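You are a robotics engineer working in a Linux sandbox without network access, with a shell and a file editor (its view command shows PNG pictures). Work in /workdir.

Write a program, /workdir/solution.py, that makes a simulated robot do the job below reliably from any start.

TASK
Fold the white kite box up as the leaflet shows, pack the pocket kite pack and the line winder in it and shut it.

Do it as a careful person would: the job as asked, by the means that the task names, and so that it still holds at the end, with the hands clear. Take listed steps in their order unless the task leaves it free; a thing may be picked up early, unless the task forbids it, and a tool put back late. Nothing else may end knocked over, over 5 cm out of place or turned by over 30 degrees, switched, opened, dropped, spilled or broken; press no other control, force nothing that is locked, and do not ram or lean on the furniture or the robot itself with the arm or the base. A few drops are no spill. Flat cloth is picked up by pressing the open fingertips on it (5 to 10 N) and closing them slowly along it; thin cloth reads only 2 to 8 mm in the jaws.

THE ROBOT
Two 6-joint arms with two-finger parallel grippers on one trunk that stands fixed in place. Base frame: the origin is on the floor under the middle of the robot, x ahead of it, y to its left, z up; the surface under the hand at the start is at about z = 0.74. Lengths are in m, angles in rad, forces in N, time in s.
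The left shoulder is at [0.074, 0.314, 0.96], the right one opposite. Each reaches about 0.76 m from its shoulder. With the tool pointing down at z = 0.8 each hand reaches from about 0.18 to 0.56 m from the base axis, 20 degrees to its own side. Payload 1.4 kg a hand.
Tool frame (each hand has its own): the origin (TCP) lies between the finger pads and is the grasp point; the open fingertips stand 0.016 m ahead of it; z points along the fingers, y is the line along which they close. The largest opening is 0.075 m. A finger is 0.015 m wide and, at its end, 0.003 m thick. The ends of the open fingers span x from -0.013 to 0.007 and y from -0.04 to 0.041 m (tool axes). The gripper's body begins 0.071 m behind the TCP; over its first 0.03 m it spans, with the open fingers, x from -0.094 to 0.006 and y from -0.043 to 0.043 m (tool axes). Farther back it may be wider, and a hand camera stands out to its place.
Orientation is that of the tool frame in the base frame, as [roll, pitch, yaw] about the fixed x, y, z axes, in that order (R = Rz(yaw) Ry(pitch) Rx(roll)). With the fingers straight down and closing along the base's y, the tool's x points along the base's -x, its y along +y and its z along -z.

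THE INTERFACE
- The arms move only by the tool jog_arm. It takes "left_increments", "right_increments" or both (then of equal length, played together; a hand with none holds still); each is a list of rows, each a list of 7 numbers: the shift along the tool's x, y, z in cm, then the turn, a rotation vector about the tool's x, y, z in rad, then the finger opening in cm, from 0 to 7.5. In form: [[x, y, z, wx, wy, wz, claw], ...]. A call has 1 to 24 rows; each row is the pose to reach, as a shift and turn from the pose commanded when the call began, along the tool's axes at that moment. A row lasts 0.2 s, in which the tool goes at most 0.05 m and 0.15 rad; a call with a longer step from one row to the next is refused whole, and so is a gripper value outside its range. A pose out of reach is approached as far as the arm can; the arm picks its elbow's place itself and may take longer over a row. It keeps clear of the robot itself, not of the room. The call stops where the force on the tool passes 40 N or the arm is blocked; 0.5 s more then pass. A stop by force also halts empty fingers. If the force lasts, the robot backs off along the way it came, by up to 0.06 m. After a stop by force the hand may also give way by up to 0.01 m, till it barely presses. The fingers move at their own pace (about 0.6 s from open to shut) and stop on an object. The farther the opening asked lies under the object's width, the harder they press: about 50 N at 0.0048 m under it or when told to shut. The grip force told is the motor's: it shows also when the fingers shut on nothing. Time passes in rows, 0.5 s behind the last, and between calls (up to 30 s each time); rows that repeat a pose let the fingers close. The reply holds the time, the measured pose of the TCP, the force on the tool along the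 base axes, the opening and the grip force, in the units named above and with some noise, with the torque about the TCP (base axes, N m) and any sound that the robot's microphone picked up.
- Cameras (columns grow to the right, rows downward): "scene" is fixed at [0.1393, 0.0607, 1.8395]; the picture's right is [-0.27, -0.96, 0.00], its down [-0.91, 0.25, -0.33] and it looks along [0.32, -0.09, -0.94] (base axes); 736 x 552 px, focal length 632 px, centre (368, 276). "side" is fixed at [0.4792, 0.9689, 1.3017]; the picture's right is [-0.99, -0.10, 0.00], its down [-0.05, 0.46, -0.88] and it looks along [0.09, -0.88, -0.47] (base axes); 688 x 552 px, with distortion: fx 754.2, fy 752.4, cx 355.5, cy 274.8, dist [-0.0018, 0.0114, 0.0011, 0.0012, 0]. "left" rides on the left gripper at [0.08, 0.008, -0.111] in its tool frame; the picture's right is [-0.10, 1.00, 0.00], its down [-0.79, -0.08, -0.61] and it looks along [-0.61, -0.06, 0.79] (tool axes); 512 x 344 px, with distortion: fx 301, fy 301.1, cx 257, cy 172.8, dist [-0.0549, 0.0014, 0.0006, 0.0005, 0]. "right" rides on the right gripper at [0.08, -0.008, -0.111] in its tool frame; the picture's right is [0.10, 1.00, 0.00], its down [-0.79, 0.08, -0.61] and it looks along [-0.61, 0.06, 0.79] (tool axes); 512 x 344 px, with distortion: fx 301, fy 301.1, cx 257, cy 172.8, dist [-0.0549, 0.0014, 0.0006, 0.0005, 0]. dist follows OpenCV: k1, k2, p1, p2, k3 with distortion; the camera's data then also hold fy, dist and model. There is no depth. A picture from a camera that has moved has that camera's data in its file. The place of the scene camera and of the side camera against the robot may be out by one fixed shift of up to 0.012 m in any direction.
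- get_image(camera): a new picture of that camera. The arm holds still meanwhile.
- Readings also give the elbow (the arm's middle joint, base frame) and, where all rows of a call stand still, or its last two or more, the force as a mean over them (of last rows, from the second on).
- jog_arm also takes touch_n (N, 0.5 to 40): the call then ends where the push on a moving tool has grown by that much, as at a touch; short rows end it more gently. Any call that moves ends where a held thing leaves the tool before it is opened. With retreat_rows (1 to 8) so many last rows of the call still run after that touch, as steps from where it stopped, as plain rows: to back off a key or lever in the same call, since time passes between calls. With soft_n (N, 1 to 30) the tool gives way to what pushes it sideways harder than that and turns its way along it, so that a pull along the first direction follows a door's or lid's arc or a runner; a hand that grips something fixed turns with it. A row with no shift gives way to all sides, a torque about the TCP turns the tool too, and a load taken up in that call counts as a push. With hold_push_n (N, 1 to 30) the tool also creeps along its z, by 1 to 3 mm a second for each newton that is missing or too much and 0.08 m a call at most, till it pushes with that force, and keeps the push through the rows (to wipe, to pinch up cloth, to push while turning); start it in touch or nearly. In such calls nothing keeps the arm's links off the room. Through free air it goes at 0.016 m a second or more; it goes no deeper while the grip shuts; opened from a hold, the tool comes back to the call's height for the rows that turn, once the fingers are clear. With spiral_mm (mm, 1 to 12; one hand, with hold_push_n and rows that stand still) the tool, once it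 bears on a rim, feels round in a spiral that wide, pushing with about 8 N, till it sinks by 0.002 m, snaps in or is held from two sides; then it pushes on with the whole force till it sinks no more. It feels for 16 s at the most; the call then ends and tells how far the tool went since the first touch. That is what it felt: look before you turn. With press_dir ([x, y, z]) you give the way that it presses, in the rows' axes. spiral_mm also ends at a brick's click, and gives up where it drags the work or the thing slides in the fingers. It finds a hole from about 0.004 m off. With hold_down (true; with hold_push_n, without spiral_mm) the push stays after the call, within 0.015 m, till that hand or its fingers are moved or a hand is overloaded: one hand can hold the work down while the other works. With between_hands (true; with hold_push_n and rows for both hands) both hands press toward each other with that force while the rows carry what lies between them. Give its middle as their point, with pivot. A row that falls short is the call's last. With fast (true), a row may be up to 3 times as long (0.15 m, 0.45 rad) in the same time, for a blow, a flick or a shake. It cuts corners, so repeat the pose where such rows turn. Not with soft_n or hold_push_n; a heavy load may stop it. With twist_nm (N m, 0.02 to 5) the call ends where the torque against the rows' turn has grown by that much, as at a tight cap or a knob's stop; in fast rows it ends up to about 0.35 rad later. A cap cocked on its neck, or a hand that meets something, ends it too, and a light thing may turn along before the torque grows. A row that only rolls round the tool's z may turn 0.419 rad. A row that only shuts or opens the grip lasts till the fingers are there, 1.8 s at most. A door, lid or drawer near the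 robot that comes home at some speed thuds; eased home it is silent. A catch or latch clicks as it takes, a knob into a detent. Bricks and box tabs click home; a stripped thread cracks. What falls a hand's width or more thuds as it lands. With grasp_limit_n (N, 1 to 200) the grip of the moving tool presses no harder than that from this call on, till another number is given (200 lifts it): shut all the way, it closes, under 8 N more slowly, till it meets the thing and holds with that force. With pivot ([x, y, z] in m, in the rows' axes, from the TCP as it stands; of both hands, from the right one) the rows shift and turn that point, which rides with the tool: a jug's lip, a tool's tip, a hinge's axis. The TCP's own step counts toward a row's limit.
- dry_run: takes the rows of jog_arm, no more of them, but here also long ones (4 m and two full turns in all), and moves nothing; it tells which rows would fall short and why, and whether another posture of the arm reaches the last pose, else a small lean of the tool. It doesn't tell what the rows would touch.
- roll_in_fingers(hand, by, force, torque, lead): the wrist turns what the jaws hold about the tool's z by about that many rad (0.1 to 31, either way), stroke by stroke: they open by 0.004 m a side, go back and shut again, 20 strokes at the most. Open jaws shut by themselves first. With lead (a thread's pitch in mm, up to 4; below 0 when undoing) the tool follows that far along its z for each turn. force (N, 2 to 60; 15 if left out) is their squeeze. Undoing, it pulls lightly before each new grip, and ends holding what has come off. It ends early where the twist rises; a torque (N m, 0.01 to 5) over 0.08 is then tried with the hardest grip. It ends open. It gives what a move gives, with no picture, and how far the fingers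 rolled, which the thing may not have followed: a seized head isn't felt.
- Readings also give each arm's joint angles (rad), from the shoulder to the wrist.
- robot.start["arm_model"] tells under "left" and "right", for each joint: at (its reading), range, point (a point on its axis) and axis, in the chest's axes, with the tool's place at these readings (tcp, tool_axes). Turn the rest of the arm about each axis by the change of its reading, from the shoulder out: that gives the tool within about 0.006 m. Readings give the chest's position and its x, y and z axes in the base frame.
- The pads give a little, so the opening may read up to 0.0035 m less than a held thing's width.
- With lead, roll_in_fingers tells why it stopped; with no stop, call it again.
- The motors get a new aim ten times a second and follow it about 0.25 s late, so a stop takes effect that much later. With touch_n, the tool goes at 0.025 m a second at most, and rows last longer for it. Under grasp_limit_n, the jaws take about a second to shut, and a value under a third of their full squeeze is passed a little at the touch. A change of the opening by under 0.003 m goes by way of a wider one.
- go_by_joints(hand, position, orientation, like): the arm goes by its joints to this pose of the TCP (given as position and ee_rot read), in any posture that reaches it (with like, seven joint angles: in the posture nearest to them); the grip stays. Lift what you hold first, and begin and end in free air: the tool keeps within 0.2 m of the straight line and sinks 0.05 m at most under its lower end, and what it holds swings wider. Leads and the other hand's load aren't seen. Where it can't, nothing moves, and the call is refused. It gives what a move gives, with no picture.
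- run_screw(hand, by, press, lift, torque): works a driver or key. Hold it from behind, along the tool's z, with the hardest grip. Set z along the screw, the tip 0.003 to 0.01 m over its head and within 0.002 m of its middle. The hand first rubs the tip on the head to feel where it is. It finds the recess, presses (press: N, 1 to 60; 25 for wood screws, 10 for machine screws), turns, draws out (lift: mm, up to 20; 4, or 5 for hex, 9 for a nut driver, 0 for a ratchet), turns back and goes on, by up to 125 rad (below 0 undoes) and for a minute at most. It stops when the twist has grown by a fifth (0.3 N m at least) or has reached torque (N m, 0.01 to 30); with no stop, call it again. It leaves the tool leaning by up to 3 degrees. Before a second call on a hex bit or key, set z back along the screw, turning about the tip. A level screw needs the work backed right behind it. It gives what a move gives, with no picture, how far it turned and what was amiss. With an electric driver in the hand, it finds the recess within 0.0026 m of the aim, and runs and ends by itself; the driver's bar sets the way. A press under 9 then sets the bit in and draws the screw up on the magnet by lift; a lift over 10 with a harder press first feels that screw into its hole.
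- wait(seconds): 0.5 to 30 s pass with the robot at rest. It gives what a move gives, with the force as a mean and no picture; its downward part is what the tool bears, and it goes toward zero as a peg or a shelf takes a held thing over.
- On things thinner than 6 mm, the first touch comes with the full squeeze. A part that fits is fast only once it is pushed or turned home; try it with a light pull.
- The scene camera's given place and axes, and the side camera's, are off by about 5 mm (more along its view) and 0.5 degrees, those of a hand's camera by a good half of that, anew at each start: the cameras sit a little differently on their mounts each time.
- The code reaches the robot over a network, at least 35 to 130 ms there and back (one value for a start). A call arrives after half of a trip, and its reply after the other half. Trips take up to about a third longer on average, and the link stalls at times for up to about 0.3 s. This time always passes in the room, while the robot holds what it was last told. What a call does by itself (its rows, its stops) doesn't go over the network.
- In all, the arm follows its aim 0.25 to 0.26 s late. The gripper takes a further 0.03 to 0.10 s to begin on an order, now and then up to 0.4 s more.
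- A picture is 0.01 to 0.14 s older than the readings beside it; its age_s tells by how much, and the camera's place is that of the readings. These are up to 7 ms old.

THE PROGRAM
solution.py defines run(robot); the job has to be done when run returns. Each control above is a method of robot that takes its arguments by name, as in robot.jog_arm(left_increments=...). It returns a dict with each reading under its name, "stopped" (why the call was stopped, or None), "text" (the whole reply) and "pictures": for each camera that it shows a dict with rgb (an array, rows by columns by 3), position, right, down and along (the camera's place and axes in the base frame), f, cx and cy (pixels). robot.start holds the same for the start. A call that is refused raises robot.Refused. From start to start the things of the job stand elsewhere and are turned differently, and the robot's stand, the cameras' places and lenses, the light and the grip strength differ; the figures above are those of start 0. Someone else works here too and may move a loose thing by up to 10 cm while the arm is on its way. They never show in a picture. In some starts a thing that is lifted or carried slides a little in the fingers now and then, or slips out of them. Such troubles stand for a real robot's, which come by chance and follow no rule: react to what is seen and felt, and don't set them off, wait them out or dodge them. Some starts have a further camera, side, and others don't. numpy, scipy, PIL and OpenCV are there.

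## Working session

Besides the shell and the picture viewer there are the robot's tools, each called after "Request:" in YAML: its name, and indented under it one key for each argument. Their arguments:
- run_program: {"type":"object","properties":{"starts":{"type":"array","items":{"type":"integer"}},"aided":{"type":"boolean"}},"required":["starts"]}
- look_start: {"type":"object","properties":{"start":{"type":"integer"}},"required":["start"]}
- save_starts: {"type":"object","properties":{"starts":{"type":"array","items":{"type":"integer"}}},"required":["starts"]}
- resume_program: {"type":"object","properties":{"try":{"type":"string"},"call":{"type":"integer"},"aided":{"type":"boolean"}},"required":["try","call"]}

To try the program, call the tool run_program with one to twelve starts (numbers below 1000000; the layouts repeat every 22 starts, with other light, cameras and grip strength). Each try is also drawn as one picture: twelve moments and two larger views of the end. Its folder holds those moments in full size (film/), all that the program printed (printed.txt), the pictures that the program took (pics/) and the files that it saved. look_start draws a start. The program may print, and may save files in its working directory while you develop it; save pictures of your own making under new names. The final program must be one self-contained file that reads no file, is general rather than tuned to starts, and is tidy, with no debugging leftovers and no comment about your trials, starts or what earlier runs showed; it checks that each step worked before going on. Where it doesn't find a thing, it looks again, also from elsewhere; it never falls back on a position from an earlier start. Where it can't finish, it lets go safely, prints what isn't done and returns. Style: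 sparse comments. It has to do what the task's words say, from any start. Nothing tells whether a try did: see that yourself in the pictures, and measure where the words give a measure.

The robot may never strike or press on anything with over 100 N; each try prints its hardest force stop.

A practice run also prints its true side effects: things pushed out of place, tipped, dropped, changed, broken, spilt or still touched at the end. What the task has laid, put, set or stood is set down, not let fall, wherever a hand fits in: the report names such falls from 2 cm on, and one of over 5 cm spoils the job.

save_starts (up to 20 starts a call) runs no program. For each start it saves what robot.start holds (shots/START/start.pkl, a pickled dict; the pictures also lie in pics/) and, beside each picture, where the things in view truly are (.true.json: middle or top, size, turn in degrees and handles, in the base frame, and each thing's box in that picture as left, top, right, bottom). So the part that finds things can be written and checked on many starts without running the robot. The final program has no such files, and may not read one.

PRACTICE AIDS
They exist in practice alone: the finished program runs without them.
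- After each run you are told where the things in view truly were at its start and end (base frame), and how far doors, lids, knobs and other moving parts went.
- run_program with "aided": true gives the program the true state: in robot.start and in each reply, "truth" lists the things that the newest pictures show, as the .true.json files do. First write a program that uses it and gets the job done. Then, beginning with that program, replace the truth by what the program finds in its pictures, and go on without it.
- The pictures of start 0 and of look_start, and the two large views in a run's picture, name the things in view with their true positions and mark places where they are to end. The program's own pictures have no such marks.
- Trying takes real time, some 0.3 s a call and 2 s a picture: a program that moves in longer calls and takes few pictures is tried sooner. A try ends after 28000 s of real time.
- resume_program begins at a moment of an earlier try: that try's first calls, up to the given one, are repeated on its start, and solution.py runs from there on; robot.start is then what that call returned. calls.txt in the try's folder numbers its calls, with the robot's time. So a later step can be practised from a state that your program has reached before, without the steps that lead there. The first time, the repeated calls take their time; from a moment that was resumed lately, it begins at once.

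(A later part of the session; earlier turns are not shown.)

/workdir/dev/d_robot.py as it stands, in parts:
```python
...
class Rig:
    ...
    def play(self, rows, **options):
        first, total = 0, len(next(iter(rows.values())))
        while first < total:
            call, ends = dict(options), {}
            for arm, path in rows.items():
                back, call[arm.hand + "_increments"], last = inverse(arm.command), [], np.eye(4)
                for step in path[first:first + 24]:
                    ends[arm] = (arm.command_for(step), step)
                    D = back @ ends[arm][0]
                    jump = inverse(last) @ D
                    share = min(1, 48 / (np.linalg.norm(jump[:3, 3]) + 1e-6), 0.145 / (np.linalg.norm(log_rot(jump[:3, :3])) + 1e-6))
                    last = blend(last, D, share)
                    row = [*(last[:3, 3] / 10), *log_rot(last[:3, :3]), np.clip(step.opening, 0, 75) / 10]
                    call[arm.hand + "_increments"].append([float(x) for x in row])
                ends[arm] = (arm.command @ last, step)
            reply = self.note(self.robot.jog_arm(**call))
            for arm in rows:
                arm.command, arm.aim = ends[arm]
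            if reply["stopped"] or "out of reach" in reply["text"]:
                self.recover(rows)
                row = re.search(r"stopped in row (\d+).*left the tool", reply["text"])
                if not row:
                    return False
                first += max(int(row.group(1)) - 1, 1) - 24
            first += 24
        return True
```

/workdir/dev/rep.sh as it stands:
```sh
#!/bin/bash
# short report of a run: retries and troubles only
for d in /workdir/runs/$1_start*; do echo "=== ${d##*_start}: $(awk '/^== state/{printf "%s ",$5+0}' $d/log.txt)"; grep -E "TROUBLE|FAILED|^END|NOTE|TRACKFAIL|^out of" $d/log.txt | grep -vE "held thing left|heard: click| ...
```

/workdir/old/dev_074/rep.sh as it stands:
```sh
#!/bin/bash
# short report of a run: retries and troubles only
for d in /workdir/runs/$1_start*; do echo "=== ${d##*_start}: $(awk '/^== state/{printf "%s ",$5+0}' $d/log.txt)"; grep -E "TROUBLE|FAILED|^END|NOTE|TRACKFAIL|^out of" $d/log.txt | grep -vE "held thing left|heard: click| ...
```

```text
start 30: the program ran to its end; ended at 1137 s after 536 calls; force stops 0; side effects: none; picture: runs/076_start30/film.png
truly, at the start (base frame, m): white kite box middle [0.46, -0.092, 0.741], turned -180.0 degrees; pocket kite pack middle [0.373, 0.3, 0.749], turned 114.0 degrees; white kite box inside top [0.46, -0.096, 0.743], turned -180.0 degrees; line winder middle [0.396, -0.495, 0.748], turned -19.0 degrees; white kite box right front ear middle [0.345, -0.008, 0.741], turned to -0.0 degrees (shut 90.0, open 0.0); white kite box right lid wing middle [0.358, -0.264, 0.741], turned to 0.0 degrees (shut 90.0, open 0.0); white kite box right back ear middle [0.346, -0.178, 0.741], turned to 0.0 degrees (shut 90.0,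 open 0.0); white kite box right inner wall middle [0.272, -0.094, 0.741], turned to -0.0 degrees (shut 90.0, open 0.0); white kite box right wall top middle [0.304, -0.093, 0.741], turned to -0.0 degrees (shut 90.0, open 0.0); white kite box right outer wall middle [0.337, -0.093, 0.741], turned to -0.0 degrees (shut 90.0, open 0.0); white kite box lid middle [0.461, -0.263, 0.741], turned to -0.0 degrees (shut 90.0, open 0.0); white kite box back wall middle [0.461, -0.178, 0.741], turned to -0.0 degrees (shut 90.0, open 0.0); white kite box front wall middle [0.459, -0.006, 0.741], turned to 0.0 degrees (shut 90.0, open 0.0); white kite box tuck flap middle [0.462, -0.343, 0.741], turned to -0.0 degrees (shut 90.0, open 0.0); white kite box left lid wing middle [0.565, -0.263, 0.741], turned to 0.0 degrees (shut 90.0, open 0.0); white kite box left back ear middle [0.576, -0.176, 0.741], turned to 0.0 degrees (shut 90.0, open 0.0)
truly, at the end (base frame, m): white kite box middle [0.405, -0.002, 0.741], turned -91.0 degrees; white kite box right wall top middle [0.403, -0.092, 0.801], turned to 81.1 degrees (shut 90.0, open 0.0); white kite box left wall top middle [0.406, 0.088, 0.801], turned to 80.5 degrees (shut 90.0, open 0.0); white kite box right outer wall middle [0.403, -0.095, 0.771], turned to 89.6 degrees (shut 90.0, open 0.0); white kite box right front ear middle [0.368, -0.091, 0.772], turned to 89.6 degrees (shut 90.0, open 0.0); white kite box left front ear middle [0.371, 0.089, 0.772], turned to 89.5 degrees (shut 90.0, open 0.0); white kite box left outer wall middle [0.406, 0.092, 0.771], turned to 89.6 degrees (shut 90.0, open 0.0); white kite box right lid wing middle [0.404, -0.084, 0.777], turned to 89.5 degrees (shut 90.0, open 0.0); white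 kite box right inner wall middle [0.403, -0.088, 0.773], turned to 98.1 degrees (shut 90.0, open 0.0); white kite box left inner wall middle [0.406, 0.085, 0.773], turned to 98.7 degrees (shut 90.0, open 0.0); white kite box left lid wing middle [0.406, 0.078, 0.777], turned to 94.9 degrees (shut 90.0, open 0.0); white kite box lid middle [0.405, -0.002, 0.798], turned to 90.9 degrees (shut 90.0, open 0.0); white kite box tuck flap middle [0.351, -0.001, 0.77], turned to 88.4 degrees (shut 90.0, open 0.0); white kite box front wall middle [0.345, -0.001, 0.771], turned to 83.4 degrees (shut 90.0, open 0.0); white kite box back wall middle [0.461, -0.003, 0.771], turned to 91.3 degrees (shut 90.0, open 0.0)
truly, parts that move: white kite box right front ear turns from 90 (shut) to 0 (open) degrees: -0 at the start, -28.7 to 153 on the way, 89.6 at the end; white kite box right lid wing turns from 90 (shut) to 0 (open) degrees: 0 at the start, 0 to 156.5 on the way, 89.5 at the end; white kite box right back ear turns from 90 (shut) to 0 (open) degrees: 0 at the start, -6.1 to 148.1 on the way, 89.5 at the end; white kite box right inner wall turns from 90 (shut) to 0 (open) degrees: -0 at the start, -0 to 109.1 on the way, 98.1 at the end; white kite box right wall top turns from 90 (shut) to 0 (open) degrees: -0 at the start, -1.2 to 98.4 on the way, 81.1 at the end; white kite box right outer wall turns from 90 (shut) to 0 (open) degrees: -0 at the start, -0.2 to 90.6 on the way, 89.6 at the end; white kite box lid turns from 90 (shut) to 0 (open) degrees: -0 at the start, -43.7 to 91.1 on the way, 90.9 at the end; white kite box back wall turns from 90 (shut) to 0 (open) degrees: -0 at the start, -0 to 138.7 on the way, 91.3 at the end

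start 38: the program ran to its end; ended at 1197 s after 568 calls; force stops 0; side effects: none; picture: runs/076_start38/film.png
truly, at the start (base frame, m): white kite box middle [0.547, 0.225, 0.741], turned 39.0 degrees; pocket kite pack middle [0.468, 0.566, 0.749], turned -91.0 degrees; white kite box inside top [0.545, 0.228, 0.743], turned 39.0 degrees; line winder middle [0.476, -0.037, 0.748], turned 26.0 degrees; white kite box tuck flap middle [0.39, 0.421, 0.741], turned to -0.0 degrees (shut 90.0, open 0.0); white kite box lid middle [0.44, 0.358, 0.741], turned to -0.0 degrees (shut 90.0, open 0.0); white kite box left lid wing middle [0.359, 0.294, 0.741], turned to 0.0 degrees (shut 90.0, open 0.0); white kite box right lid wing middle [0.521, 0.424, 0.741], turned to 0.0 degrees (shut 90.0, open 0.0)
truly, at the end (base frame, m): white kite box middle [0.396, 0.002, 0.741], turned -89.0 degrees; white kite box left wall top middle [0.395, 0.092, 0.801], turned to 83.2 degrees (shut 90.0, open 0.0); white kite box right wall top middle [0.397, -0.089, 0.801], turned to 82.1 degrees (shut 90.0, open 0.0); white kite box right outer wall middle [0.397, -0.092, 0.771], turned to 89.6 degrees (shut 90.0, open 0.0); white kite box left outer wall middle [0.395, 0.095, 0.771], turned to 89.6 degrees (shut 90.0, open 0.0); white kite box right front ear middle [0.362, -0.089, 0.772], turned to 89.5 degrees (shut 90.0, open 0.0); white kite box left front ear middle [0.36, 0.091, 0.772], turned to 89.4 degrees (shut 90.0, open 0.0); white kite box left lid wing middle [0.395, 0.083, 0.777], turned to 91.9 degrees (shut 90.0, open 0.0); white kite box right inner wall middle [0.397, -0.085, 0.772], turned to 97.1 degrees (shut 90.0, open 0.0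); white kite box left inner wall middle [0.395, 0.088, 0.772], turned to 96.1 degrees (shut 90.0, open 0.0); white kite box right lid wing middle [0.397, -0.079, 0.777], turned to 94.1 degrees (shut 90.0, open 0.0); white kite box lid middle [0.396, 0.002, 0.798], turned to 91.0 degrees (shut 90.0, open 0.0); white kite box tuck flap middle [0.342, 0.001, 0.77], turned to 88.4 degrees (shut 90.0, open 0.0); white kite box front wall middle [0.336, 0.001, 0.771], turned to 83.6 degrees (shut 90.0, open 0.0); white kite box back wall middle [0.452, 0.002, 0.771], turned to 91.3 degrees (shut 90.0, open 0.0)
truly, parts that move: white kite box tuck flap turns from 90 (shut) to 0 (open) degrees: -0 at the start, -4.6 to 120.4 on the way, 88.4 at the end; white kite box lid turns from 90 (shut) to 0 (open) degrees: -0 at the start, -40 to 91.1 on the way, 91 at the end; white kite box left lid wing turns from 90 (shut) to 0 (open) degrees: 0 at the start, -0.7 to 160.4 on the way, 91.9 at the end; white kite box right lid wing turns from 90 (shut) to 0 (open) degrees: 0 at the start, 0 to 163.9 on the way, 94.1 at the end; white kite box back wall turns from 90 (shut) to 0 (open) degrees: -0 at the start, -0 to 138.4 on the way, 91.3 at the end; white kite box left back ear turns from 90 (shut) to 0 (open) degrees: 0 at the start, -1.2 to 147.7 on the way, 89.6 at the end; white kite box right back ear turns from 90 (shut) to 0 (open) degrees: 0 at the start, -5.6 to 153.1 on the way, 89.5 at the end; white kite box right outer wall turns from 90 (shut) to 0 (open) degrees: -0 at the start, -0.3 to 90.7 on the way, 89.6 at the end

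start 39: the program ran to its end; ended at 1222 s after 578 calls; force stops 0; side effects: none; picture: runs/076_start39/film.png
truly, at the start (base frame, m): white kite box middle [0.438, 0.038, 0.741], turned -101.0 degrees; pocket kite pack middle [0.354, 0.299, 0.749], turned -7.0 degrees; white kite box inside top [0.442, 0.037, 0.743], turned -101.0 degrees; line winder middle [0.361, -0.249, 0.748], turned 6.0 degrees; white kite box right front ear middle [0.333, -0.059, 0.741], turned to -0.0 degrees (shut 90.0, open 0.0); white kite box left front ear middle [0.377, 0.166, 0.741], turned to -0.0 degrees (shut 90.0, open 0.0); white kite box front wall middle [0.354, 0.054, 0.741], turned to 0.0 degrees (shut 90.0, open 0.0); white kite box right wall top middle [0.408, -0.115, 0.741], turned to 0.0 degrees (shut 90.0, open 0.0); white kite box right inner wall middle [0.402, -0.147, 0.741], turned to 0.0 degrees (shut 90.0, open 0.0); white kite box right outer wall middle [0.415, -0.083, 0.741], turned to -0.0 degrees (shut 90.0, open 0.0); white kite box left outer wall middle [0.461, 0.158, 0.741], turned to -0.0 degrees (shut 90.0, open 0.0); white kite box left wall top middle [0.467, 0.191, 0.741], turned to 0.0 degrees (shut 90.0, open 0.0); white kite box left inner wall middle [0.474, 0.222, 0.741], turned to 0.0 degrees (shut 90.0, open 0.0); white kite box right back ear middle [0.499, -0.091, 0.741], turned to 0.0 degrees (shut 90.0, open 0.0); white kite box left back ear middle [0.543, 0.134, 0.741], turned to 0.0 degrees (shut 90.0, open 0.0); white kite box back wall middle [0.523, 0.021, 0.741], turned to -0.0 degrees (shut 90.0, open 0.0)
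truly, at the end (base frame, m): white kite box middle [0.397, -0.002, 0.741], turned -90.0 degrees; white kite box right wall top middle [0.397, -0.092, 0.801], turned to 80.8 degrees (shut 90.0, open 0.0); white kite box left wall top middle [0.397, 0.089, 0.801], turned to 80.2 degrees (shut 90.0, open 0.0); white kite box right outer wall middle [0.397, -0.095, 0.771], turned to 89.6 degrees (shut 90.0, open 0.0); white kite box right front ear middle [0.363, -0.092, 0.772], turned to 89.5 degrees (shut 90.0, open 0.0); white kite box right inner wall middle [0.397, -0.088, 0.773], turned to 98.4 degrees (shut 90.0, open 0.0); white kite box left outer wall middle [0.397, 0.092, 0.771], turned to 89.6 degrees (shut 90.0, open 0.0); white kite box left front ear middle [0.362, 0.088, 0.772], turned to 89.5 degrees (shut 90.0, open 0.0); white kite box left inner wall middle [0.397, 0.085, 0.773], turned to 99.0 degrees (shut 90.0, open 0.0); white kite box left lid wing middle [0.397, 0.078, 0.777], turned to 95.6 degrees (shut 90.0, open 0.0); white kite box lid middle [0.397, -0.002, 0.798], turned to 91.0 degrees (shut 90.0, open 0.0); white kite box tuck flap middle [0.343, -0.002, 0.77], turned to 88.4 degrees (shut 90.0, open 0.0); white kite box front wall middle [0.337, -0.002, 0.771], turned to 83.6 degrees (shut 90.0, open 0.0); white kite box back wall middle [0.453, -0.001, 0.771], turned to 91.3 degrees (shut 90.0, open 0.0)
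truly, parts that move: white kite box right front ear turns from 90 (shut) to 0 (open) degrees: -0 at the start, -29.1 to 151.9 on the way, 89.5 at the end; white kite box left front ear turns from 90 (shut) to 0 (open) degrees: -0 at the start, -29.1 to 151.3 on the way, 89.5 at the end; white kite box front wall turns from 90 (shut) to 0 (open) degrees: 0 at the start, 0 to 148.9 on the way, 83.6 at the end; white kite box right wall top turns from 90 (shut) to 0 (open) degrees: 0 at the start, -1.8 to 98.2 on the way, 80.8 at the end; white kite box right inner wall turns from 90 (shut) to 0 (open) degrees: 0 at the start, -0.1 to 109.4 on the way, 98.4 at the end; white kite box right outer wall turns from 90 (shut) to 0 (open) degrees: -0 at the start, -0.2 to 90.6 on the way, 89.6 at the end; white kite box left outer wall turns from 90 (shut) to 0 (open) degrees: -0 at the start, -0.2 to 90.4 on the way, 89.6 at the end; white kite box left wall top turns from 90 (shut) to 0 (open) degrees: 0 at the start, -0.1 to 98.4 on the way, 80.2 at the end

start 40: the program ran to its end; ended at 1733 s after 885 calls; force stops 1, the hardest at 40 N; side effects: none; picture: runs/076_start40/film.png
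truly, at the start (base frame, m): white kite box middle [0.372, 0.039, 0.741], turned -79.0 degrees; pocket kite pack middle [0.34, 0.377, 0.749], turned -138.0 degrees; white kite box inside top [0.376, 0.04, 0.743], turned -79.0 degrees; line winder middle [0.372, -0.349, 0.748], turned 50.0 degrees; white kite box left front ear middle [0.267, 0.136, 0.741], turned to -0.0 degrees (shut 90.0, open 0.0); white kite box left wall top middle [0.343, 0.192, 0.741], turned to 0.0 degrees (shut 90.0, open 0.0); white kite box left outer wall middle [0.349, 0.16, 0.741], turned to -0.0 degrees (shut 90.0, open 0.0); white kite box left inner wall middle [0.337, 0.224, 0.741], turned to 0.0 degrees (shut 90.0, open 0.0); white kite box right front ear middle [0.31, -0.089, 0.741], turned to -0.0 degrees (shut 90.0, open 0.0); white kite box left back ear middle [0.434, 0.168, 0.741], turned to 0.0 degrees (shut 90.0, open 0.0); white kite box front wall middle [0.288, 0.023, 0.741], turned to 0.0 degrees (shut 90.0, open 0.0); white kite box right outer wall middle [0.394, -0.082, 0.741], turned to -0.0 degrees (shut 90.0, open 0.0); white kite box right wall top middle [0.401, -0.114, 0.741], turned to 0.0 degrees (shut 90.0, open 0.0); white kite box right inner wall middle [0.407, -0.146, 0.741], turned to 0.0 degrees (shut 90.0, open 0.0); white kite box back wall middle [0.456, 0.055, 0.741], turned to -0.0 degrees (shut 90.0, open 0.0); white kite box left lid wing middle [0.521, 0.173, 0.741], turned to 0.0 degrees (shut 90.0, open 0.0)
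truly, at the end (base frame, m): white kite box middle [0.327, -0.113, 0.797], turned -53.0 degrees; pocket kite pack middle [0.34, 0.377, 0.749], turned -138.0 degrees; white kite box inside top [0.329, -0.112, 0.793], turned -53.0 degrees; line winder middle [0.372, -0.349, 0.748], turned 50.0 degrees; white kite box right front ear middle [0.4, -0.173, 0.838], turned to 86.9 degrees (shut 90.0, open 0.0); white kite box right outer wall middle [0.413, -0.189, 0.802], turned to 52.2 degrees (shut 90.0, open 0.0); white kite box front wall middle [0.339, -0.105, 0.862], turned to 82.9 degrees (shut 90.0, open 0.0); white kite box right wall top middle [0.445, -0.188, 0.808], turned to 25.5 degrees (shut 90.0, open 0.0); white kite box right inner wall middle [0.441, -0.159, 0.811], turned to 78.5 degrees (shut 90.0, open 0.0); white kite box right back ear middle [0.415, -0.161, 0.766], turned to 87.7 degrees (shut 90.0, open 0.0); white kite box right lid wing middle [0.491, -0.12, 0.75], turned to 0.1 degrees (shut 90.0, open 0.0); white kite box left front ear middle [0.286, -0.022, 0.839], turned to 70.2 degrees (shut 90.0, open 0.0); white kite box back wall middle [0.361, -0.088, 0.742], turned to 76.8 degrees (shut 90.0, open 0.0); white kite box left lid wing middle [0.367, 0.046, 0.75], turned to 0.5 degrees (shut 90.0, open 0.0); white kite box lid middle [0.428, -0.038, 0.749], turned to 8.3 degrees (shut 90.0, open 0.0); white kite box left outer wall middle [0.254, -0.015, 0.797], turned to 1.1 degrees (shut 90.0, open 0.0)
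truly, parts that move: white kite box left front ear turns from 90 (shut) to 0 (open) degrees: -0 at the start, -30 to 150.4 on the way, 70.2 at the end; white kite box left wall top turns from 90 (shut) to 0 (open) degrees: 0 at the start, -0.1 to 3.1 on the way, 2 at the end; white kite box left outer wall turns from 90 (shut) to 0 (open) degrees: -0 at the start, -0.3 to 6.4 on the way, 1.1 at the end; white kite box left inner wall turns from 90 (shut) to 0 (open) degrees: 0 at the start, 0 to 2.6 on the way, 1.9 at the end; white kite box right front ear turns from 90 (shut) to 0 (open) degrees: -0 at the start, -30 to 150.3 on the way, 86.9 at the end; white kite box left back ear turns from 90 (shut) to 0 (open) degrees: 0 at the start, -5.7 to 150.5 on the way, 66 at the end; white kite box front wall turns from 90 (shut) to 0 (open) degrees: 0 at the start, 0 to 149.2 on the way, 82.9 at the end; white kite box right outer wall turns from 90 (shut) to 0 (open) degrees: -0 at the start, -0.2 to 90.6 on the way, 52.2 at the end

start 41: the program ran to its end; ended at 1183 s after 560 calls; force stops 0; side effects: none; picture: runs/076_start41/film.png
truly, at the start (base frame, m): white kite box middle [0.4, 0.071, 0.741], turned -100.0 degrees; pocket kite pack middle [0.545, 0.327, 0.749], turned -54.0 degrees; white kite box inside top [0.404, 0.07, 0.743], turned -100.0 degrees; line winder middle [0.465, -0.258, 0.748], turned -38.0 degrees; white kite box right inner wall middle [0.367, -0.114, 0.741], turned to 0.0 degrees (shut 90.0, open 0.0); white kite box right wall top middle [0.373, -0.083, 0.741], turned to 0.0 degrees (shut 90.0, open 0.0); white kite box right front ear middle [0.297, -0.027, 0.741], turned to -0.0 degrees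 (shut 90.0, open 0.0); white kite box right outer wall middle [0.379, -0.05, 0.741], turned to -0.0 degrees (shut 90.0, open 0.0); white kite box right back ear middle [0.464, -0.057, 0.741], turned to 0.0 degrees (shut 90.0, open 0.0); white kite box front wall middle [0.316, 0.086, 0.741], turned to 0.0 degrees (shut 90.0, open 0.0); white kite box back wall middle [0.485, 0.056, 0.741], turned to -0.0 degrees (shut 90.0, open 0.0); white kite box right lid wing middle [0.551, -0.061, 0.741], turned to 0.0 degrees (shut 90.0, open 0.0); white kite box lid middle [0.568, 0.041, 0.741], turned to -0.0 degrees (shut 90.0, open 0.0); white kite box left front ear middle [0.337, 0.199, 0.741], turned to -0.0 degrees (shut 90.0, open 0.0); white kite box left outer wall middle [0.422, 0.192, 0.741], turned to -0.0 degrees (shut 90.0, open 0.0); white kite box left back ear middle [0.504, 0.169, 0.741], turned to 0.0 degrees (shut 90.0, open 0.0)
truly, at the end (base frame, m): white kite box middle [0.406, -0.008, 0.741], turned -89.0 degrees; white kite box right wall top middle [0.408, -0.098, 0.801], turned to 80.4 degrees (shut 90.0, open 0.0); white kite box left wall top middle [0.405, 0.082, 0.801], turned to 81.9 degrees (shut 90.0, open 0.0); white kite box right outer wall middle [0.408, -0.102, 0.771], turned to 89.6 degrees (shut 90.0, open 0.0); white kite box right front ear middle [0.374, -0.099, 0.772], turned to 89.5 degrees (shut 90.0, open 0.0); white kite box right lid wing middle [0.408, -0.09, 0.777], turned to 91.1 degrees (shut 90.0, open 0.0); white kite box right inner wall middle [0.408, -0.094, 0.773], turned to 98.8 degrees (shut 90.0, open 0.0); white kite box left outer wall middle [0.405, 0.085, 0.771], turned to 89.6 degrees (shut 90.0, open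 0.0); white kite box left front ear middle [0.371, 0.081, 0.772], turned to 89.5 degrees (shut 90.0, open 0.0); white kite box left inner wall middle [0.405, 0.078, 0.772], turned to 97.4 degrees (shut 90.0, open 0.0); white kite box left lid wing middle [0.405, 0.072, 0.777], turned to 94.0 degrees (shut 90.0, open 0.0); white kite box lid middle [0.407, -0.008, 0.798], turned to 91.0 degrees (shut 90.0, open 0.0); white kite box tuck flap middle [0.352, -0.009, 0.77], turned to 88.4 degrees (shut 90.0, open 0.0); white kite box front wall middle [0.347, -0.009, 0.771], turned to 85.0 degrees (shut 90.0, open 0.0); white kite box back wall middle [0.462, -0.007, 0.771], turned to 91.3 degrees (shut 90.0, open 0.0)
truly, parts that move: white kite box right inner wall turns from 90 (shut) to 0 (open) degrees: 0 at the start, -0.4 to 111.8 on the way, 98.8 at the end; white kite box right wall top turns from 90 (shut) to 0 (open) degrees: 0 at the start, -1.8 to 98 on the way, 80.4 at the end; white kite box right front ear turns from 90 (shut) to 0 (open) degrees: -0 at the start, -29.9 to 147.8 on the way, 89.5 at the end; white kite box right outer wall turns from 90 (shut) to 0 (open) degrees: -0 at the start, -0.2 to 90.7 on the way, 89.6 at the end; white kite box right back ear turns from 90 (shut) to 0 (open) degrees: 0 at the start, -5.6 to 151.2 on the way, 89.5 at the end; white kite box front wall turns from 90 (shut) to 0 (open) degrees: 0 at the start, 0 to 149.1 on the way, 85 at the end; white kite box back wall turns from 90 (shut) to 0 (open) degrees: -0 at the start, -0.1 to 138.4 on the way, 91.3 at the end; white kite box right lid wing turns from 90 (shut) to 0 (open) degrees: 0 at the start, 0 to 159 on the way, 91.1 at the end

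start 42: the program ran to its end; ended at 1101 s after 515 calls; force stops 0; side effects: none; picture: runs/076_start42/film.png
truly, at the start (base frame, m): white kite box middle [0.532, 0.029, 0.741], turned 152.0 degrees; pocket kite pack middle [0.459, 0.449, 0.749], turned -67.0 degrees; white kite box inside top [0.53, 0.026, 0.743], turned 152.0 degrees; line winder middle [0.393, -0.35, 0.748], turned -110.0 degrees; white kite box right lid wing middle [0.36, -0.074, 0.741], turned to 0.0 degrees (shut 90.0, open 0.0); white kite box right inner wall middle [0.365, 0.116, 0.741], turned to 0.0 degrees (shut 90.0, open 0.0); white kite box right back ear middle [0.391, 0.007, 0.741], turned to 0.0 degrees (shut 90.0, open 0.0); white kite box right wall top middle [0.394, 0.101, 0.741], turned to 0.0 degrees (shut 90.0, open 0.0); white kite box right front ear middle [0.469, 0.157, 0.741], turned to -0.0 degrees (shut 90.0, open 0.0); white kite box right outer wall middle [0.423, 0.086, 0.741], turned to -0.0 degrees (shut 90.0, open 0.0); white kite box lid middle [0.452, -0.122, 0.741], turned to -0.0 degrees (shut 90.0, open 0.0); white kite box tuck flap middle [0.415, -0.193, 0.741], turned to -0.0 degrees (shut 90.0, open 0.0); white kite box back wall middle [0.492, -0.047, 0.741], turned to -0.0 degrees (shut 90.0, open 0.0); white kite box front wall middle [0.571, 0.105, 0.741], turned to 0.0 degrees (shut 90.0, open 0.0); white kite box left lid wing middle [0.544, -0.171, 0.741], turned to 0.0 degrees (shut 90.0, open 0.0); white kite box left back ear middle [0.594, -0.099, 0.741], turned to 0.0 degrees (shut 90.0, open 0.0)
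truly, at the end (base frame, m): white kite box middle [0.4, 0.003, 0.741], turned -90.0 degrees; white kite box right wall top middle [0.4, -0.087, 0.801], turned to 80.4 degrees (shut 90.0, open 0.0); white kite box left wall top middle [0.4, 0.093, 0.801], turned to 81.0 degrees (shut 90.0, open 0.0); white kite box right outer wall middle [0.4, -0.091, 0.771], turned to 89.6 degrees (shut 90.0, open 0.0); white kite box right front ear middle [0.366, -0.087, 0.772], turned to 89.5 degrees (shut 90.0, open 0.0); white kite box left outer wall middle [0.4, 0.096, 0.771], turned to 89.6 degrees (shut 90.0, open 0.0); white kite box right lid wing middle [0.401, -0.079, 0.777], turned to 91.6 degrees (shut 90.0, open 0.0); white kite box right inner wall middle [0.4, -0.084, 0.773], turned to 98.8 degrees (shut 90.0, open 0.0); white kite box left front ear middle [0.365, 0.093, 0.772], turned to 89.5 degrees (shut 90.0, open 0.0); white kite box left inner wall middle [0.4, 0.089, 0.773], turned to 98.2 degrees (shut 90.0, open 0.0); white kite box left lid wing middle [0.4, 0.083, 0.777], turned to 93.8 degrees (shut 90.0, open 0.0); white kite box lid middle [0.4, 0.003, 0.798], turned to 91.0 degrees (shut 90.0, open 0.0); white kite box tuck flap middle [0.346, 0.003, 0.77], turned to 88.4 degrees (shut 90.0, open 0.0); white kite box front wall middle [0.341, 0.003, 0.771], turned to 84.0 degrees (shut 90.0, open 0.0); white kite box back wall middle [0.456, 0.003, 0.771], turned to 91.3 degrees (shut 90.0, open 0.0)
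truly, parts that move: white kite box right lid wing turns from 90 (shut) to 0 (open) degrees: 0 at the start, 0 to 160 on the way, 91.6 at the end; white kite box right inner wall turns from 90 (shut) to 0 (open) degrees: 0 at the start, 0 to 109.6 on the way, 98.8 at the end; white kite box right back ear turns from 90 (shut) to 0 (open) degrees: 0 at the start, -5.7 to 148.5 on the way, 89.5 at the end; white kite box right wall top turns from 90 (shut) to 0 (open) degrees: 0 at the start, -0.1 to 97.5 on the way, 80.4 at the end; white kite box right front ear turns from 90 (shut) to 0 (open) degrees: -0 at the start, -28.4 to 149 on the way, 89.5 at the end; white kite box right outer wall turns from 90 (shut) to 0 (open) degrees: -0 at the start, -0.2 to 90.7 on the way, 89.6 at the end; white kite box lid turns from 90 (shut) to 0 (open) degrees: -0 at the start, -44.8 to 91.1 on the way, 91 at the end; white kite box tuck flap turns from 90 (shut) to 0 (open) degrees: -0 at the start, -4.4 to 121.8 on the way, 88.4 at the end

start 43: the program ran to its end; ended at 1212 s after 575 calls; force stops 0; side effects: none; picture: runs/076_start43/film.png
truly, at the start (base frame, m): white kite box middle [0.518, 0.02, 0.741], turned 36.0 degrees; pocket kite pack middle [0.522, 0.489, 0.749], turned 27.0 degrees; white kite box inside top [0.516, 0.023, 0.743], turned 36.0 degrees; line winder middle [0.644, -0.303, 0.748], turned 152.0 degrees; white kite box left lid wing middle [0.334, 0.097, 0.741], turned to 0.0 degrees (shut 90.0, open 0.0); white kite box tuck flap middle [0.37, 0.222, 0.741], turned to -0.0 degrees (shut 90.0, open 0.0); white kite box lid middle [0.418, 0.157, 0.741], turned to -0.0 degrees (shut 90.0, open 0.0); white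 kite box left back ear middle [0.376, 0.02, 0.741], turned to 0.0 degrees (shut 90.0, open 0.0); white kite box back wall middle [0.468, 0.089, 0.741], turned to -0.0 degrees (shut 90.0, open 0.0); white kite box right lid wing middle [0.501, 0.219, 0.741], turned to 0.0 degrees (shut 90.0, open 0.0); white kite box left outer wall middle [0.419, -0.053, 0.741], turned to -0.0 degrees (shut 90.0, open 0.0); white kite box left wall top middle [0.393, -0.072, 0.741], turned to 0.0 degrees (shut 90.0, open 0.0); white kite box right back ear middle [0.561, 0.156, 0.741], turned to 0.0 degrees (shut 90.0, open 0.0); white kite box left inner wall middle [0.366, -0.091, 0.741], turned to 0.0 degrees (shut 90.0, open 0.0); white kite box right outer wall middle [0.618, 0.092, 0.741], turned to -0.0 degrees (shut 90.0, open 0.0); white kite box left front ear middle [0.476, -0.117, 0.741], turned to -0.0 degrees (shut 90.0, open 0.0)
truly, at the end (base frame, m): white kite box middle [0.405, -0.003, 0.741], turned -89.0 degrees; white kite box right wall top middle [0.408, -0.093, 0.801], turned to 81.9 degrees (shut 90.0, open 0.0); white kite box left wall top middle [0.403, 0.087, 0.801], turned to 80.8 degrees (shut 90.0, open 0.0); white kite box right outer wall middle [0.408, -0.096, 0.771], turned to 89.6 degrees (shut 90.0, open 0.0); white kite box right lid wing middle [0.408, -0.085, 0.777], turned to 89.0 degrees (shut 90.0, open 0.0); white kite box right inner wall middle [0.407, -0.089, 0.772], turned to 97.4 degrees (shut 90.0, open 0.0); white kite box left outer wall middle [0.403, 0.091, 0.771], turned to 89.6 degrees (shut 90.0, open 0.0); white kite box left inner wall middle [0.403, 0.084, 0.773], turned to 98.4 degrees (shut 90.0, open 0.0); white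 kite box left lid wing middle [0.404, 0.078, 0.777], turned to 93.1 degrees (shut 90.0, open 0.0); white kite box lid middle [0.406, -0.003, 0.798], turned to 91.1 degrees (shut 90.0, open 0.0); white kite box front wall middle [0.348, -0.004, 0.771], turned to 87.2 degrees (shut 90.0, open 0.0); white kite box tuck flap middle [0.351, -0.004, 0.77], turned to 88.5 degrees (shut 90.0, open 0.0); white kite box back wall middle [0.461, -0.001, 0.771], turned to 91.3 degrees (shut 90.0, open 0.0)
truly, parts that move: white kite box left lid wing turns from 90 (shut) to 0 (open) degrees: 0 at the start, -0.1 to 162.1 on the way, 93.1 at the end; white kite box tuck flap turns from 90 (shut) to 0 (open) degrees: -0 at the start, -4.7 to 120.7 on the way, 88.5 at the end; white kite box lid turns from 90 (shut) to 0 (open) degrees: -0 at the start, -40.4 to 91.1 on the way, 91.1 at the end; white kite box left back ear turns from 90 (shut) to 0 (open) degrees: 0 at the start, -1.3 to 148 on the way, 90 at the end; white kite box back wall turns from 90 (shut) to 0 (open) degrees: -0 at the start, -0.1 to 138.5 on the way, 91.3 at the end; white kite box right lid wing turns from 90 (shut) to 0 (open) degrees: 0 at the start, 0 to 154.4 on the way, 89 at the end; white kite box left outer wall turns from 90 (shut) to 0 (open) degrees: -0 at the start, -0.3 to 90.4 on the way, 89.6 at the end; white kite box left wall top turns from 90 (shut) to 0 (open) degrees: 0 at the start, -0.2 to 97.3 on the way, 80.8 at the end

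start 46: the program ran to its end; ended at 1185 s after 541 calls; force stops 1, the hardest at 40 N; side effects: none; picture: runs/076_start46/film.png
truly, at the start (base frame, m): white kite box middle [0.501, 0.173, 0.741], turned -176.0 degrees; pocket kite pack middle [0.381, 0.382, 0.749], turned -129.0 degrees; white kite box inside top [0.502, 0.169, 0.743], turned -176.0 degrees; line winder middle [0.36, -0.264, 0.748], turned -124.0 degrees; white kite box right lid wing middle [0.411, -0.005, 0.741], turned to 0.0 degrees (shut 90.0, open 0.0); white kite box right back ear middle [0.393, 0.08, 0.741], turned to 0.0 degrees (shut 90.0, open 0.0); white kite box right inner wall middle [0.314, 0.159, 0.741], turned to 0.0 degrees (shut 90.0, open 0.0); white kite box right wall top middle [0.346, 0.162, 0.741], turned to 0.0 degrees (shut 90.0, open 0.0); white kite box right outer wall middle [0.379, 0.164, 0.741], turned to -0.0 degrees (shut 90.0, open 0.0); white kite box lid middle [0.514, 0.003, 0.741], turned to -0.0 degrees (shut 90.0, open 0.0); white kite box tuck flap middle [0.52, -0.078, 0.741], turned to -0.0 degrees (shut 90.0, open 0.0); white kite box back wall middle [0.508, 0.087, 0.741], turned to -0.0 degrees (shut 90.0, open 0.0); white kite box right front ear middle [0.381, 0.249, 0.741], turned to -0.0 degrees (shut 90.0, open 0.0); white kite box left lid wing middle [0.617, 0.01, 0.741], turned to 0.0 degrees (shut 90.0, open 0.0); white kite box front wall middle [0.495, 0.258, 0.741], turned to 0.0 degrees (shut 90.0, open 0.0); white kite box left back ear middle [0.622, 0.097, 0.741], turned to 0.0 degrees (shut 90.0, open 0.0)
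truly, at the end (base frame, m): white kite box middle [0.407, -0.005, 0.741], turned -91.0 degrees; white kite box right wall top middle [0.405, -0.095, 0.801], turned to 81.7 degrees (shut 90.0, open 0.0); white kite box left wall top middle [0.409, 0.085, 0.801], turned to 80.3 degrees (shut 90.0, open 0.0); white kite box right outer wall middle [0.405, -0.099, 0.771], turned to 89.6 degrees (shut 90.0, open 0.0); white kite box right front ear middle [0.37, -0.094, 0.772], turned to 89.5 degrees (shut 90.0, open 0.0); white kite box right lid wing middle [0.406, -0.087, 0.777], turned to 90.8 degrees (shut 90.0, open 0.0); white kite box right inner wall middle [0.405, -0.091, 0.772], turned to 97.5 degrees (shut 90.0, open 0.0); white kite box left outer wall middle [0.41, 0.088, 0.771], turned to 89.6 degrees (shut 90.0, open 0.0); white kite box left front ear middle [0.375, 0.086, 0.772], turned to 89.5 degrees (shut 90.0, open 0.0); white kite box left lid wing middle [0.41, 0.076, 0.777], turned to 91.4 degrees (shut 90.0, open 0.0); white kite box left inner wall middle [0.409, 0.081, 0.773], turned to 98.9 degrees (shut 90.0, open 0.0); white kite box lid middle [0.408, -0.005, 0.798], turned to 90.9 degrees (shut 90.0, open 0.0); white kite box tuck flap middle [0.353, -0.004, 0.77], turned to 88.4 degrees (shut 90.0, open 0.0); white kite box front wall middle [0.348, -0.004, 0.771], turned to 83.5 degrees (shut 90.0, open 0.0); white kite box back wall middle [0.463, -0.006, 0.771], turned to 91.3 degrees (shut 90.0, open 0.0)
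truly, parts that move: white kite box right lid wing turns from 90 (shut) to 0 (open) degrees: 0 at the start, 0 to 158.5 on the way, 90.8 at the end; white kite box right back ear turns from 90 (shut) to 0 (open) degrees: 0 at the start, -5.7 to 149.4 on the way, 89.5 at the end; white kite box right inner wall turns from 90 (shut) to 0 (open) degrees: 0 at the start, -0.4 to 108.8 on the way, 97.5 at the end; white kite box right wall top turns from 90 (shut) to 0 (open) degrees: 0 at the start, -1.8 to 97.9 on the way, 81.7 at the end; white kite box right outer wall turns from 90 (shut) to 0 (open) degrees: -0 at the start, -0.2 to 90.7 on the way, 89.6 at the end; white kite box lid turns from 90 (shut) to 0 (open) degrees: -0 at the start, -39.9 to 91.1 on the way, 90.9 at the end; white kite box tuck flap turns from 90 (shut) to 0 (open) degrees: -0 at the start, -5.2 to 120.3 on the way, 88.4 at the end; white kite box back wall turns from 90 (shut) to 0 (open) degrees: -0 at the start, -0.1 to 138.5 on the way, 91.3 at the end

start 56: the program ran to its end; ended at 1192 s after 553 calls; force stops 0; side effects: none; picture: runs/076_start56/film.png
truly, at the start (base frame, m): white kite box middle [0.419, 0.295, 0.741], turned -152.0 degrees; pocket kite pack middle [0.415, 0.524, 0.749], turned 44.0 degrees; white kite box inside top [0.421, 0.291, 0.743], turned -152.0 degrees; line winder middle [0.345, -0.173, 0.748], turned 155.0 degrees; white kite box right lid wing middle [0.409, 0.095, 0.741], turned to 0.0 degrees (shut 90.0, open 0.0); white kite box front wall middle [0.378, 0.37, 0.741], turned to 0.0 degrees (shut 90.0, open 0.0); white kite box right back ear middle [0.358, 0.166, 0.741], turned to 0.0 degrees (shut 90.0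, open 0.0); white kite box right front ear middle [0.278, 0.315, 0.741], turned to -0.0 degrees (shut 90.0, open 0.0); white kite box right inner wall middle [0.253, 0.206, 0.741], turned to 0.0 degrees (shut 90.0, open 0.0); white kite box right wall top middle [0.282, 0.221, 0.741], turned to 0.0 degrees (shut 90.0, open 0.0); white kite box left front ear middle [0.48, 0.424, 0.741], turned to -0.0 degrees (shut 90.0, open 0.0); white kite box right outer wall middle [0.311, 0.236, 0.741], turned to -0.0 degrees (shut 90.0, open 0.0); white kite box lid middle [0.5, 0.145, 0.741], turned to -0.0 degrees (shut 90.0, open 0.0); white kite box tuck flap middle [0.538, 0.074, 0.741], turned to -0.0 degrees (shut 90.0, open 0.0); white kite box back wall middle [0.46, 0.219, 0.741], turned to -0.0 degrees (shut 90.0, open 0.0); white kite box left outer wall middle [0.527, 0.353, 0.741], turned to -0.0 degrees (shut 90.0, open 0.0)
truly, at the end (base frame, m): white kite box middle [0.405, -0.004, 0.741], turned -87.0 degrees; white kite box right wall top middle [0.409, -0.094, 0.801], turned to 80.7 degrees (shut 90.0, open 0.0); white kite box left wall top middle [0.401, 0.086, 0.801], turned to 81.3 degrees (shut 90.0, open 0.0); white kite box right front ear middle [0.375, -0.096, 0.772], turned to 89.5 degrees (shut 90.0, open 0.0); white kite box right outer wall middle [0.409, -0.098, 0.771], turned to 89.6 degrees (shut 90.0, open 0.0); white kite box left outer wall middle [0.4, 0.089, 0.771], turned to 89.6 degrees (shut 90.0, open 0.0); white kite box right lid wing middle [0.409, -0.086, 0.777], turned to 91.5 degrees (shut 90.0, open 0.0); white kite box right inner wall middle [0.409, -0.091, 0.773], turned to 98.5 degrees (shut 90.0, open 0.0); white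 kite box left inner wall middle [0.401, 0.082, 0.773], turned to 97.9 degrees (shut 90.0, open 0.0); white kite box left lid wing middle [0.401, 0.077, 0.777], turned to 92.9 degrees (shut 90.0, open 0.0); white kite box left front ear middle [0.367, 0.084, 0.772], turned to 89.5 degrees (shut 90.0, open 0.0); white kite box lid middle [0.405, -0.004, 0.798], turned to 91.1 degrees (shut 90.0, open 0.0); white kite box front wall middle [0.346, -0.007, 0.771], turned to 85.2 degrees (shut 90.0, open 0.0); white kite box tuck flap middle [0.351, -0.007, 0.77], turned to 88.4 degrees (shut 90.0, open 0.0); white kite box back wall middle [0.461, -0.002, 0.771], turned to 91.3 degrees (shut 90.0, open 0.0); leaflet middle [0.768, 0.083, 0.873], turned -96.0 degrees
truly, parts that move: white kite box right lid wing turns from 90 (shut) to 0 (open) degrees: 0 at the start, 0 to 159.8 on the way, 91.5 at the end; white kite box front wall turns from 90 (shut) to 0 (open) degrees: 0 at the start, 0 to 149.1 on the way, 85.2 at the end; white kite box right back ear turns from 90 (shut) to 0 (open) degrees: 0 at the start, -6.1 to 142.6 on the way, 89.5 at the end; white kite box right front ear turns from 90 (shut) to 0 (open) degrees: -0 at the start, -29.7 to 151.2 on the way, 89.5 at the end; white kite box right inner wall turns from 90 (shut) to 0 (open) degrees: 0 at the start, -0.6 to 109.4 on the way, 98.5 at the end; white kite box right wall top turns from 90 (shut) to 0 (open) degrees: 0 at the start, -1.5 to 97.5 on the way, 80.7 at the end; white kite box left front ear turns from 90 (shut) to 0 (open) degrees: -0 at the start, -29.7 to 151.3 on the way, 89.5 at the end; white kite box right outer wall turns from 90 (shut) to 0 (open) degrees: -0 at the start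, -0.2 to 90.6 on the way, 89.6 at the end
```

```bash
cd /workdir; cp -r dev old/dev_076; dev/rep.sh 076 120 6 | grep -v "TRACKFAIL\|out of reach, appr"; sed -n '/== state4/,$p' runs/076_start40/log.txt | grep -v "TRACKFAIL" | sed 's/stopped in row/r/; s/: the held thing.*/ HELD/' | cut -c1-140 | head -60
```

```text
=== 22: 99 129 173 198 234 256 303 363 385 407 474 520 
END [405, 1] -91  91.1 88.4 84.5
=== 27: 123 153 197 222 258 280 360 425 444 466 545 591 
END [399, -10] -90  91.1 88.4 83.5
=== 30: 108 138 182 207 243 264 321 377 401 420 487 533 
END [405, -2] -91  90.9 88.4 83.4
=== 38: 141 171 215 240 276 297 355 409 430 452 519 565 
END [396, 2] -89  91.0 88.4 83.6
=== 39: 133 163 207 232 268 289 348 406 428 450 529 575 
  NOTE 444 put:1516 the right forearm leant on something, up to 5 N
END [397, -2] -90  91.0 88.4 83.6
=== 40: 120 150 222 246 282 303 
  NOTE 421 latch:1368 stopped in row 1 (right hand): the force on the tool passed its limit at 40 N (the readings are fr
=== 41: 124 154 198 223 259 281 339 399 421 444 511 557 
END [406, -8] -89  91.0 88.4 85.0
=== 42: 95 125 169 194 230 251 311 355 377 399 466 512 
END [400, 3] -90  91.0 88.4 84.0
=== 43: 138 169 213 238 274 296 352 415 437 459 526 572 
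END [405, -3] -89  91.1 88.5 87.2
=== 46: 105 137 181 206 242 263 319 380 403 425 492 538 
  NOTE 113 scoop:1125 stopped in row 5 (left hand): the force on the tool passed its limit at 40 N (the readings are fro
END [407, -5] -91  90.9 88.4 83.5
=== 47: 127 178 222 247 283 305 396 482 504 526 593 639 
  NOTE 136 scoop:1129 stopped in row 7 (left hand): the force on the tool passed its limit at 40 N (the readings are fro
  NOTE 154 scoop:1125 stopped in row 7 (left hand): the force on the tool passed its limit at 40 N (the readings are fro
END [396, 9] -91  91.1 88.4 84.0
=== 56: 110 144 188 213 249 270 326 395 415 437 504 550 
END [405, -4] -87  91.1 88.4 85.2
== state4 at call 246: turn the box (cpu 24)
264 fold_ears [403, -1] -90 e[-4, 1]-0 fe+=87(+2) be+=87(+2) F80 B73 q0.80
282 fold_ears [403, -1] -90 e[-4, 0]-0 fe-=87(+2) be-=87 F81 B73 q0.74
== state5 at call 282: fold the ears in (cpu 27)
303 stand_walls [403, -1] -90 e[-4, 1]-0  F88 B82 q0.74
== state6 at call 303: stand the long walls up (cpu 28)
320 fold_side [403, -3] -90 e[-5, 0]+0 i+=14(-4) F87 B81 q0.74
  NOTE 338 latch:1368 r 2 (right hand) HELD
  NOTE 353 latch:1370 r 4 (right hand) HELD
  NOTE 372 latch:1370 r 4 (right hand) HELD
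  NOTE 391 latch:1370 r 5 (right hand) HELD
    396 gap w 9.2 clicks 0 z 19
407 fold_side [407, -7] -88 e[-4, 2]-1 o+=52(-2) t+=43(+11) i+=67(-8) w-=-2 F86 B80 q0.67
  NOTE 421 latch:1368 r 1 (right hand): the force on the tool passed its limit at 40 N (the readings are from after the
    479 gap w 8.1 clicks 0 z 6
490 fold_side [437, 73] -94 e[-5, 1]-0 lid=9 t+=26(+15) i+=67(-3) F86 B82 q0.68
502 bring_to [405, -1] -90 e[-4, 2]+0 be+=82 o+=41(-4) t+=26(+13) i+=67(-3) F86 B80 q0.69
    576 gap w 8.5 clicks 0 z 11
585 fold_side [433, 80] -93 e[-4, 1]-1 t+=11(+19) i+=72(-12) fe-=84 F86 B80 q0.71
597 bring_to [404, -1] -90 e[-5, 0]-0 fe+=85 be+=86 t+=11(+18) i+=72(-14) F85 B78 q0.69
    665 gap w 7.6 clicks 0 z 11
674 fold_side [427, 74] -102 e[-4, 0]-1 front=84 t+=11(+21) i+=72(-16) F84 B81 q0.69
TROUBLE 674 Trouble('a side wall does not click home') ['<lambda>:1887', 'fold_side:1787', 'attempts:1685']
683 carry_out [427, 74] -102 e[-3, 0]-1 t+=11(+21) i+=72(-16) F84 B82 q0.70
695 bring_to [405, 1] -89 e[-5, 0]-1 fe+=87 be+=83 t+=11(+20) i+=72(-16) F83 B80 q0.73
    769 gap w 8.0 clicks 0 z 9
778 fold_side [415, 82] -95 e[-4, 0]-1 t+=11(+17) i+=72(-14) F83 B79 q0.69
790 bring_to [405, 1] -90 e[-4, 0]-0 t+=11(+18) i+=72(-14) F82 B79 q0.74
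  NOTE 824 latch:1370 r 5 (right hand) HELD
  NOTE 835 latch:1372 r 5 (right hand) HELD
  NOTE 841 latch:1370 r 3 (right hand) HELD
  NOTE 854 latch:1370 r 4 (right hand) HELD
    868 gap w 8.3 clicks 0 z 16
TROUBLE 879 Trouble('the box is not seen where it should be') ['<lambda>:1887', 'fold_side:1806', 'look:1021', 'follow:1964', 'follow:1033']
FAILED 883 Trouble('the box is not seen where it should be') ['carry_out:1872', '<lambda>:1887', 'fold_side:1806', 'look:1021', 'follow:1964
    [327, -113] -53 tilt 77 back=77 be+=88 o+=52 t+=26 i+=78 fe-=70 w-=0
```

```bash
cd /workdir && for d in runs/076_start*; do echo -n "${d##*_start}: "; sed -n '/== state11/,$p' $d/log.txt | grep "^    tuck\|held thing" | cut -c1-14 | tr '\n' ' ' | sed 's/  */ /g'; sed -n '/== state6/,/== state8/p' $d/log.txt | grep -E "gap|fold_side|state[67]" | sed -E 's/e\[[^]]*\][-+0-9]*//; s/q0.*//; s/fold_side \[[^]]*\] -[0-9]+//; s/== state. at call//; s/: .*//; s/[fb]e[+-]=[-0-9(+)]*//g; s/o[+-]=[-0-9(+)]*//; s/i[+-]=9[-0-9(+)]*//' | head -9| tr '\n' '|' | sed 's/  */ /g'; echo; done
```

```text
22:  tuck 101 tuck 106 tuck 107 tuck 108 tuck 112  256|273 i+=13(-3) F87 B79 | 292 gap w 11.2 clicks 2 z 25|303 t+=80 F87 B86 | 303|320 i-=13(-2) F87 B87 | 353 gap w 9.2 clicks 2 z 20|363 t-=80 F87 B87 |
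27:  tuck 103 tuck 103 tuck 103 tuck 103 tuck 104  280|297 i+=12(-2) F86 B78 | 349 gap w 9.8 clicks 2 z 20|360 t+=80 F86 B85 | 360|377 i-=13 F86 B86 | 415 gap w 9.4 clicks 2 z 21|425 t-=80(+2) i-=100(-2) F86 B84 |
30:  tuck 104 tuck 104 tuck 104 tuck 107 tuck 107  264|281 i+=17 F87 B78 | 310 gap w 9.4 clicks 2 z 18|321 t+=81 F86 B84 | 321|338 i-=16(-4) F87 B86 | 367 gap w 10.1 clicks 2 z 21|377 t-=80(+2) F86 B84 |
38:  tuck 105 tuck 106 tuck 106 tuck 105 tuck 106  297|314 i+=13 F87 B79 | 344 gap w 9.9 clicks 2 z 13|355 t+=82 F87 B86 | 355|372 i-=13(-2) F87 B86 | 399 gap w 10.2 clicks 2 z 16|409 t-=83 F87 B86 |
39:  tuck 105 tuck 105 tuck 105 tuck 104 tuck 106  289|306 i+=14(-3) F87 B79 | 337 gap w 9.8 clicks 2 z 20|348 t+=80(+2) F86 B85 | 348|365 i-=12 F86 B86 | 396 gap w 9.5 clicks 2 z 21|406 t-=80(+2) F86 B85 |
40:  303|320 i+=14(-4) F87 B81 | 396 gap w 9.2 clicks 0 z 19|407 t+=43(+11) i+=67(-8) w-=-2 F86 B80 | 479 gap w 8.1 clicks 0 z 6|490 lid=9 t+=26(+15) i+=67(-3) F86 B82 | 576 gap w 8.5 clicks 0 z 11|585 t+=11(+19) i+=72(-12) F86 B80 | 665 gap w 7.6 clicks 0 z 11|
41:  tuck 104 tuck 105 tuck 105 tuck 108 tuck 108  281|298 i+=14(-2) F87 B79 | 330 gap w 9.5 clicks 2 z 20|339 t+=80(+2) F86 B85 | 339|360 i-=12 F86 B86 | 389 gap w 9.9 clicks 2 z 13|399 t-=82 F86 B85 |
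42:  tuck 105 tuck 106 tuck 106 tuck 108 tuck 108  251|268 i+=15(+4) F86 B78 | 302 gap w 9.5 clicks 2 z 22|311 t+=80(+2) F86 B82 | 311|328 i-=12 F86 B84 | 345 gap w 11.2 clicks 2 z 23|355 t-=80 F86 B84 |
43:  tuck 102 tuck 106 tuck 107 tuck 107 tuck 115  296|313 i+=16(-2) F86 B79 | 341 gap w 9.9 clicks 2 z 12|352 t+=82 F86 B85 | 352|369 i-=14 F86 B85 | 405 gap w 9.4 clicks 2 z 16|415 t-=81 F82 B89 |
46:  tuck 103 tuck 108 tuck 108 tuck 108 tuck 109  263|280 t+=-2 i+=13(-2) F87 B80 | 308 gap w 9.9 clicks 2 z 9|319 t+=82 F86 B86 | 319|336 i-=13 F86 B87 | 370 gap w 9.3 clicks 2 z 22|380 t-=80(+2) F86 B87 |
47:  tuck 104 tuck 104 tuck 105 tuck 105 tuck 105  305|325 F86 B78 |342 t+=-2 i+=14(-2) F86 B77 | 385 gap w 11.2 clicks 2 z 11|396 lid=2 t+=80 F86 B86 | 396|428 i-=5 F86 B86 |445 i-=18(-2) F86 B86 | 472 gap w 8.8 clicks 2 z 22|
56:  tuck 101 tuck 106 tuck 106 tuck 106 tuck 112  270|287 i+=15(-4) F86 B80 | 315 gap w 9.2 clicks 2 z 16|326 t+=80(+2) F86 B85 | 326|343 i-=14(+2) F86 B85 | 385 gap w 11.8 clicks 2 z 12|395 t-=81 F86 B85 |
```

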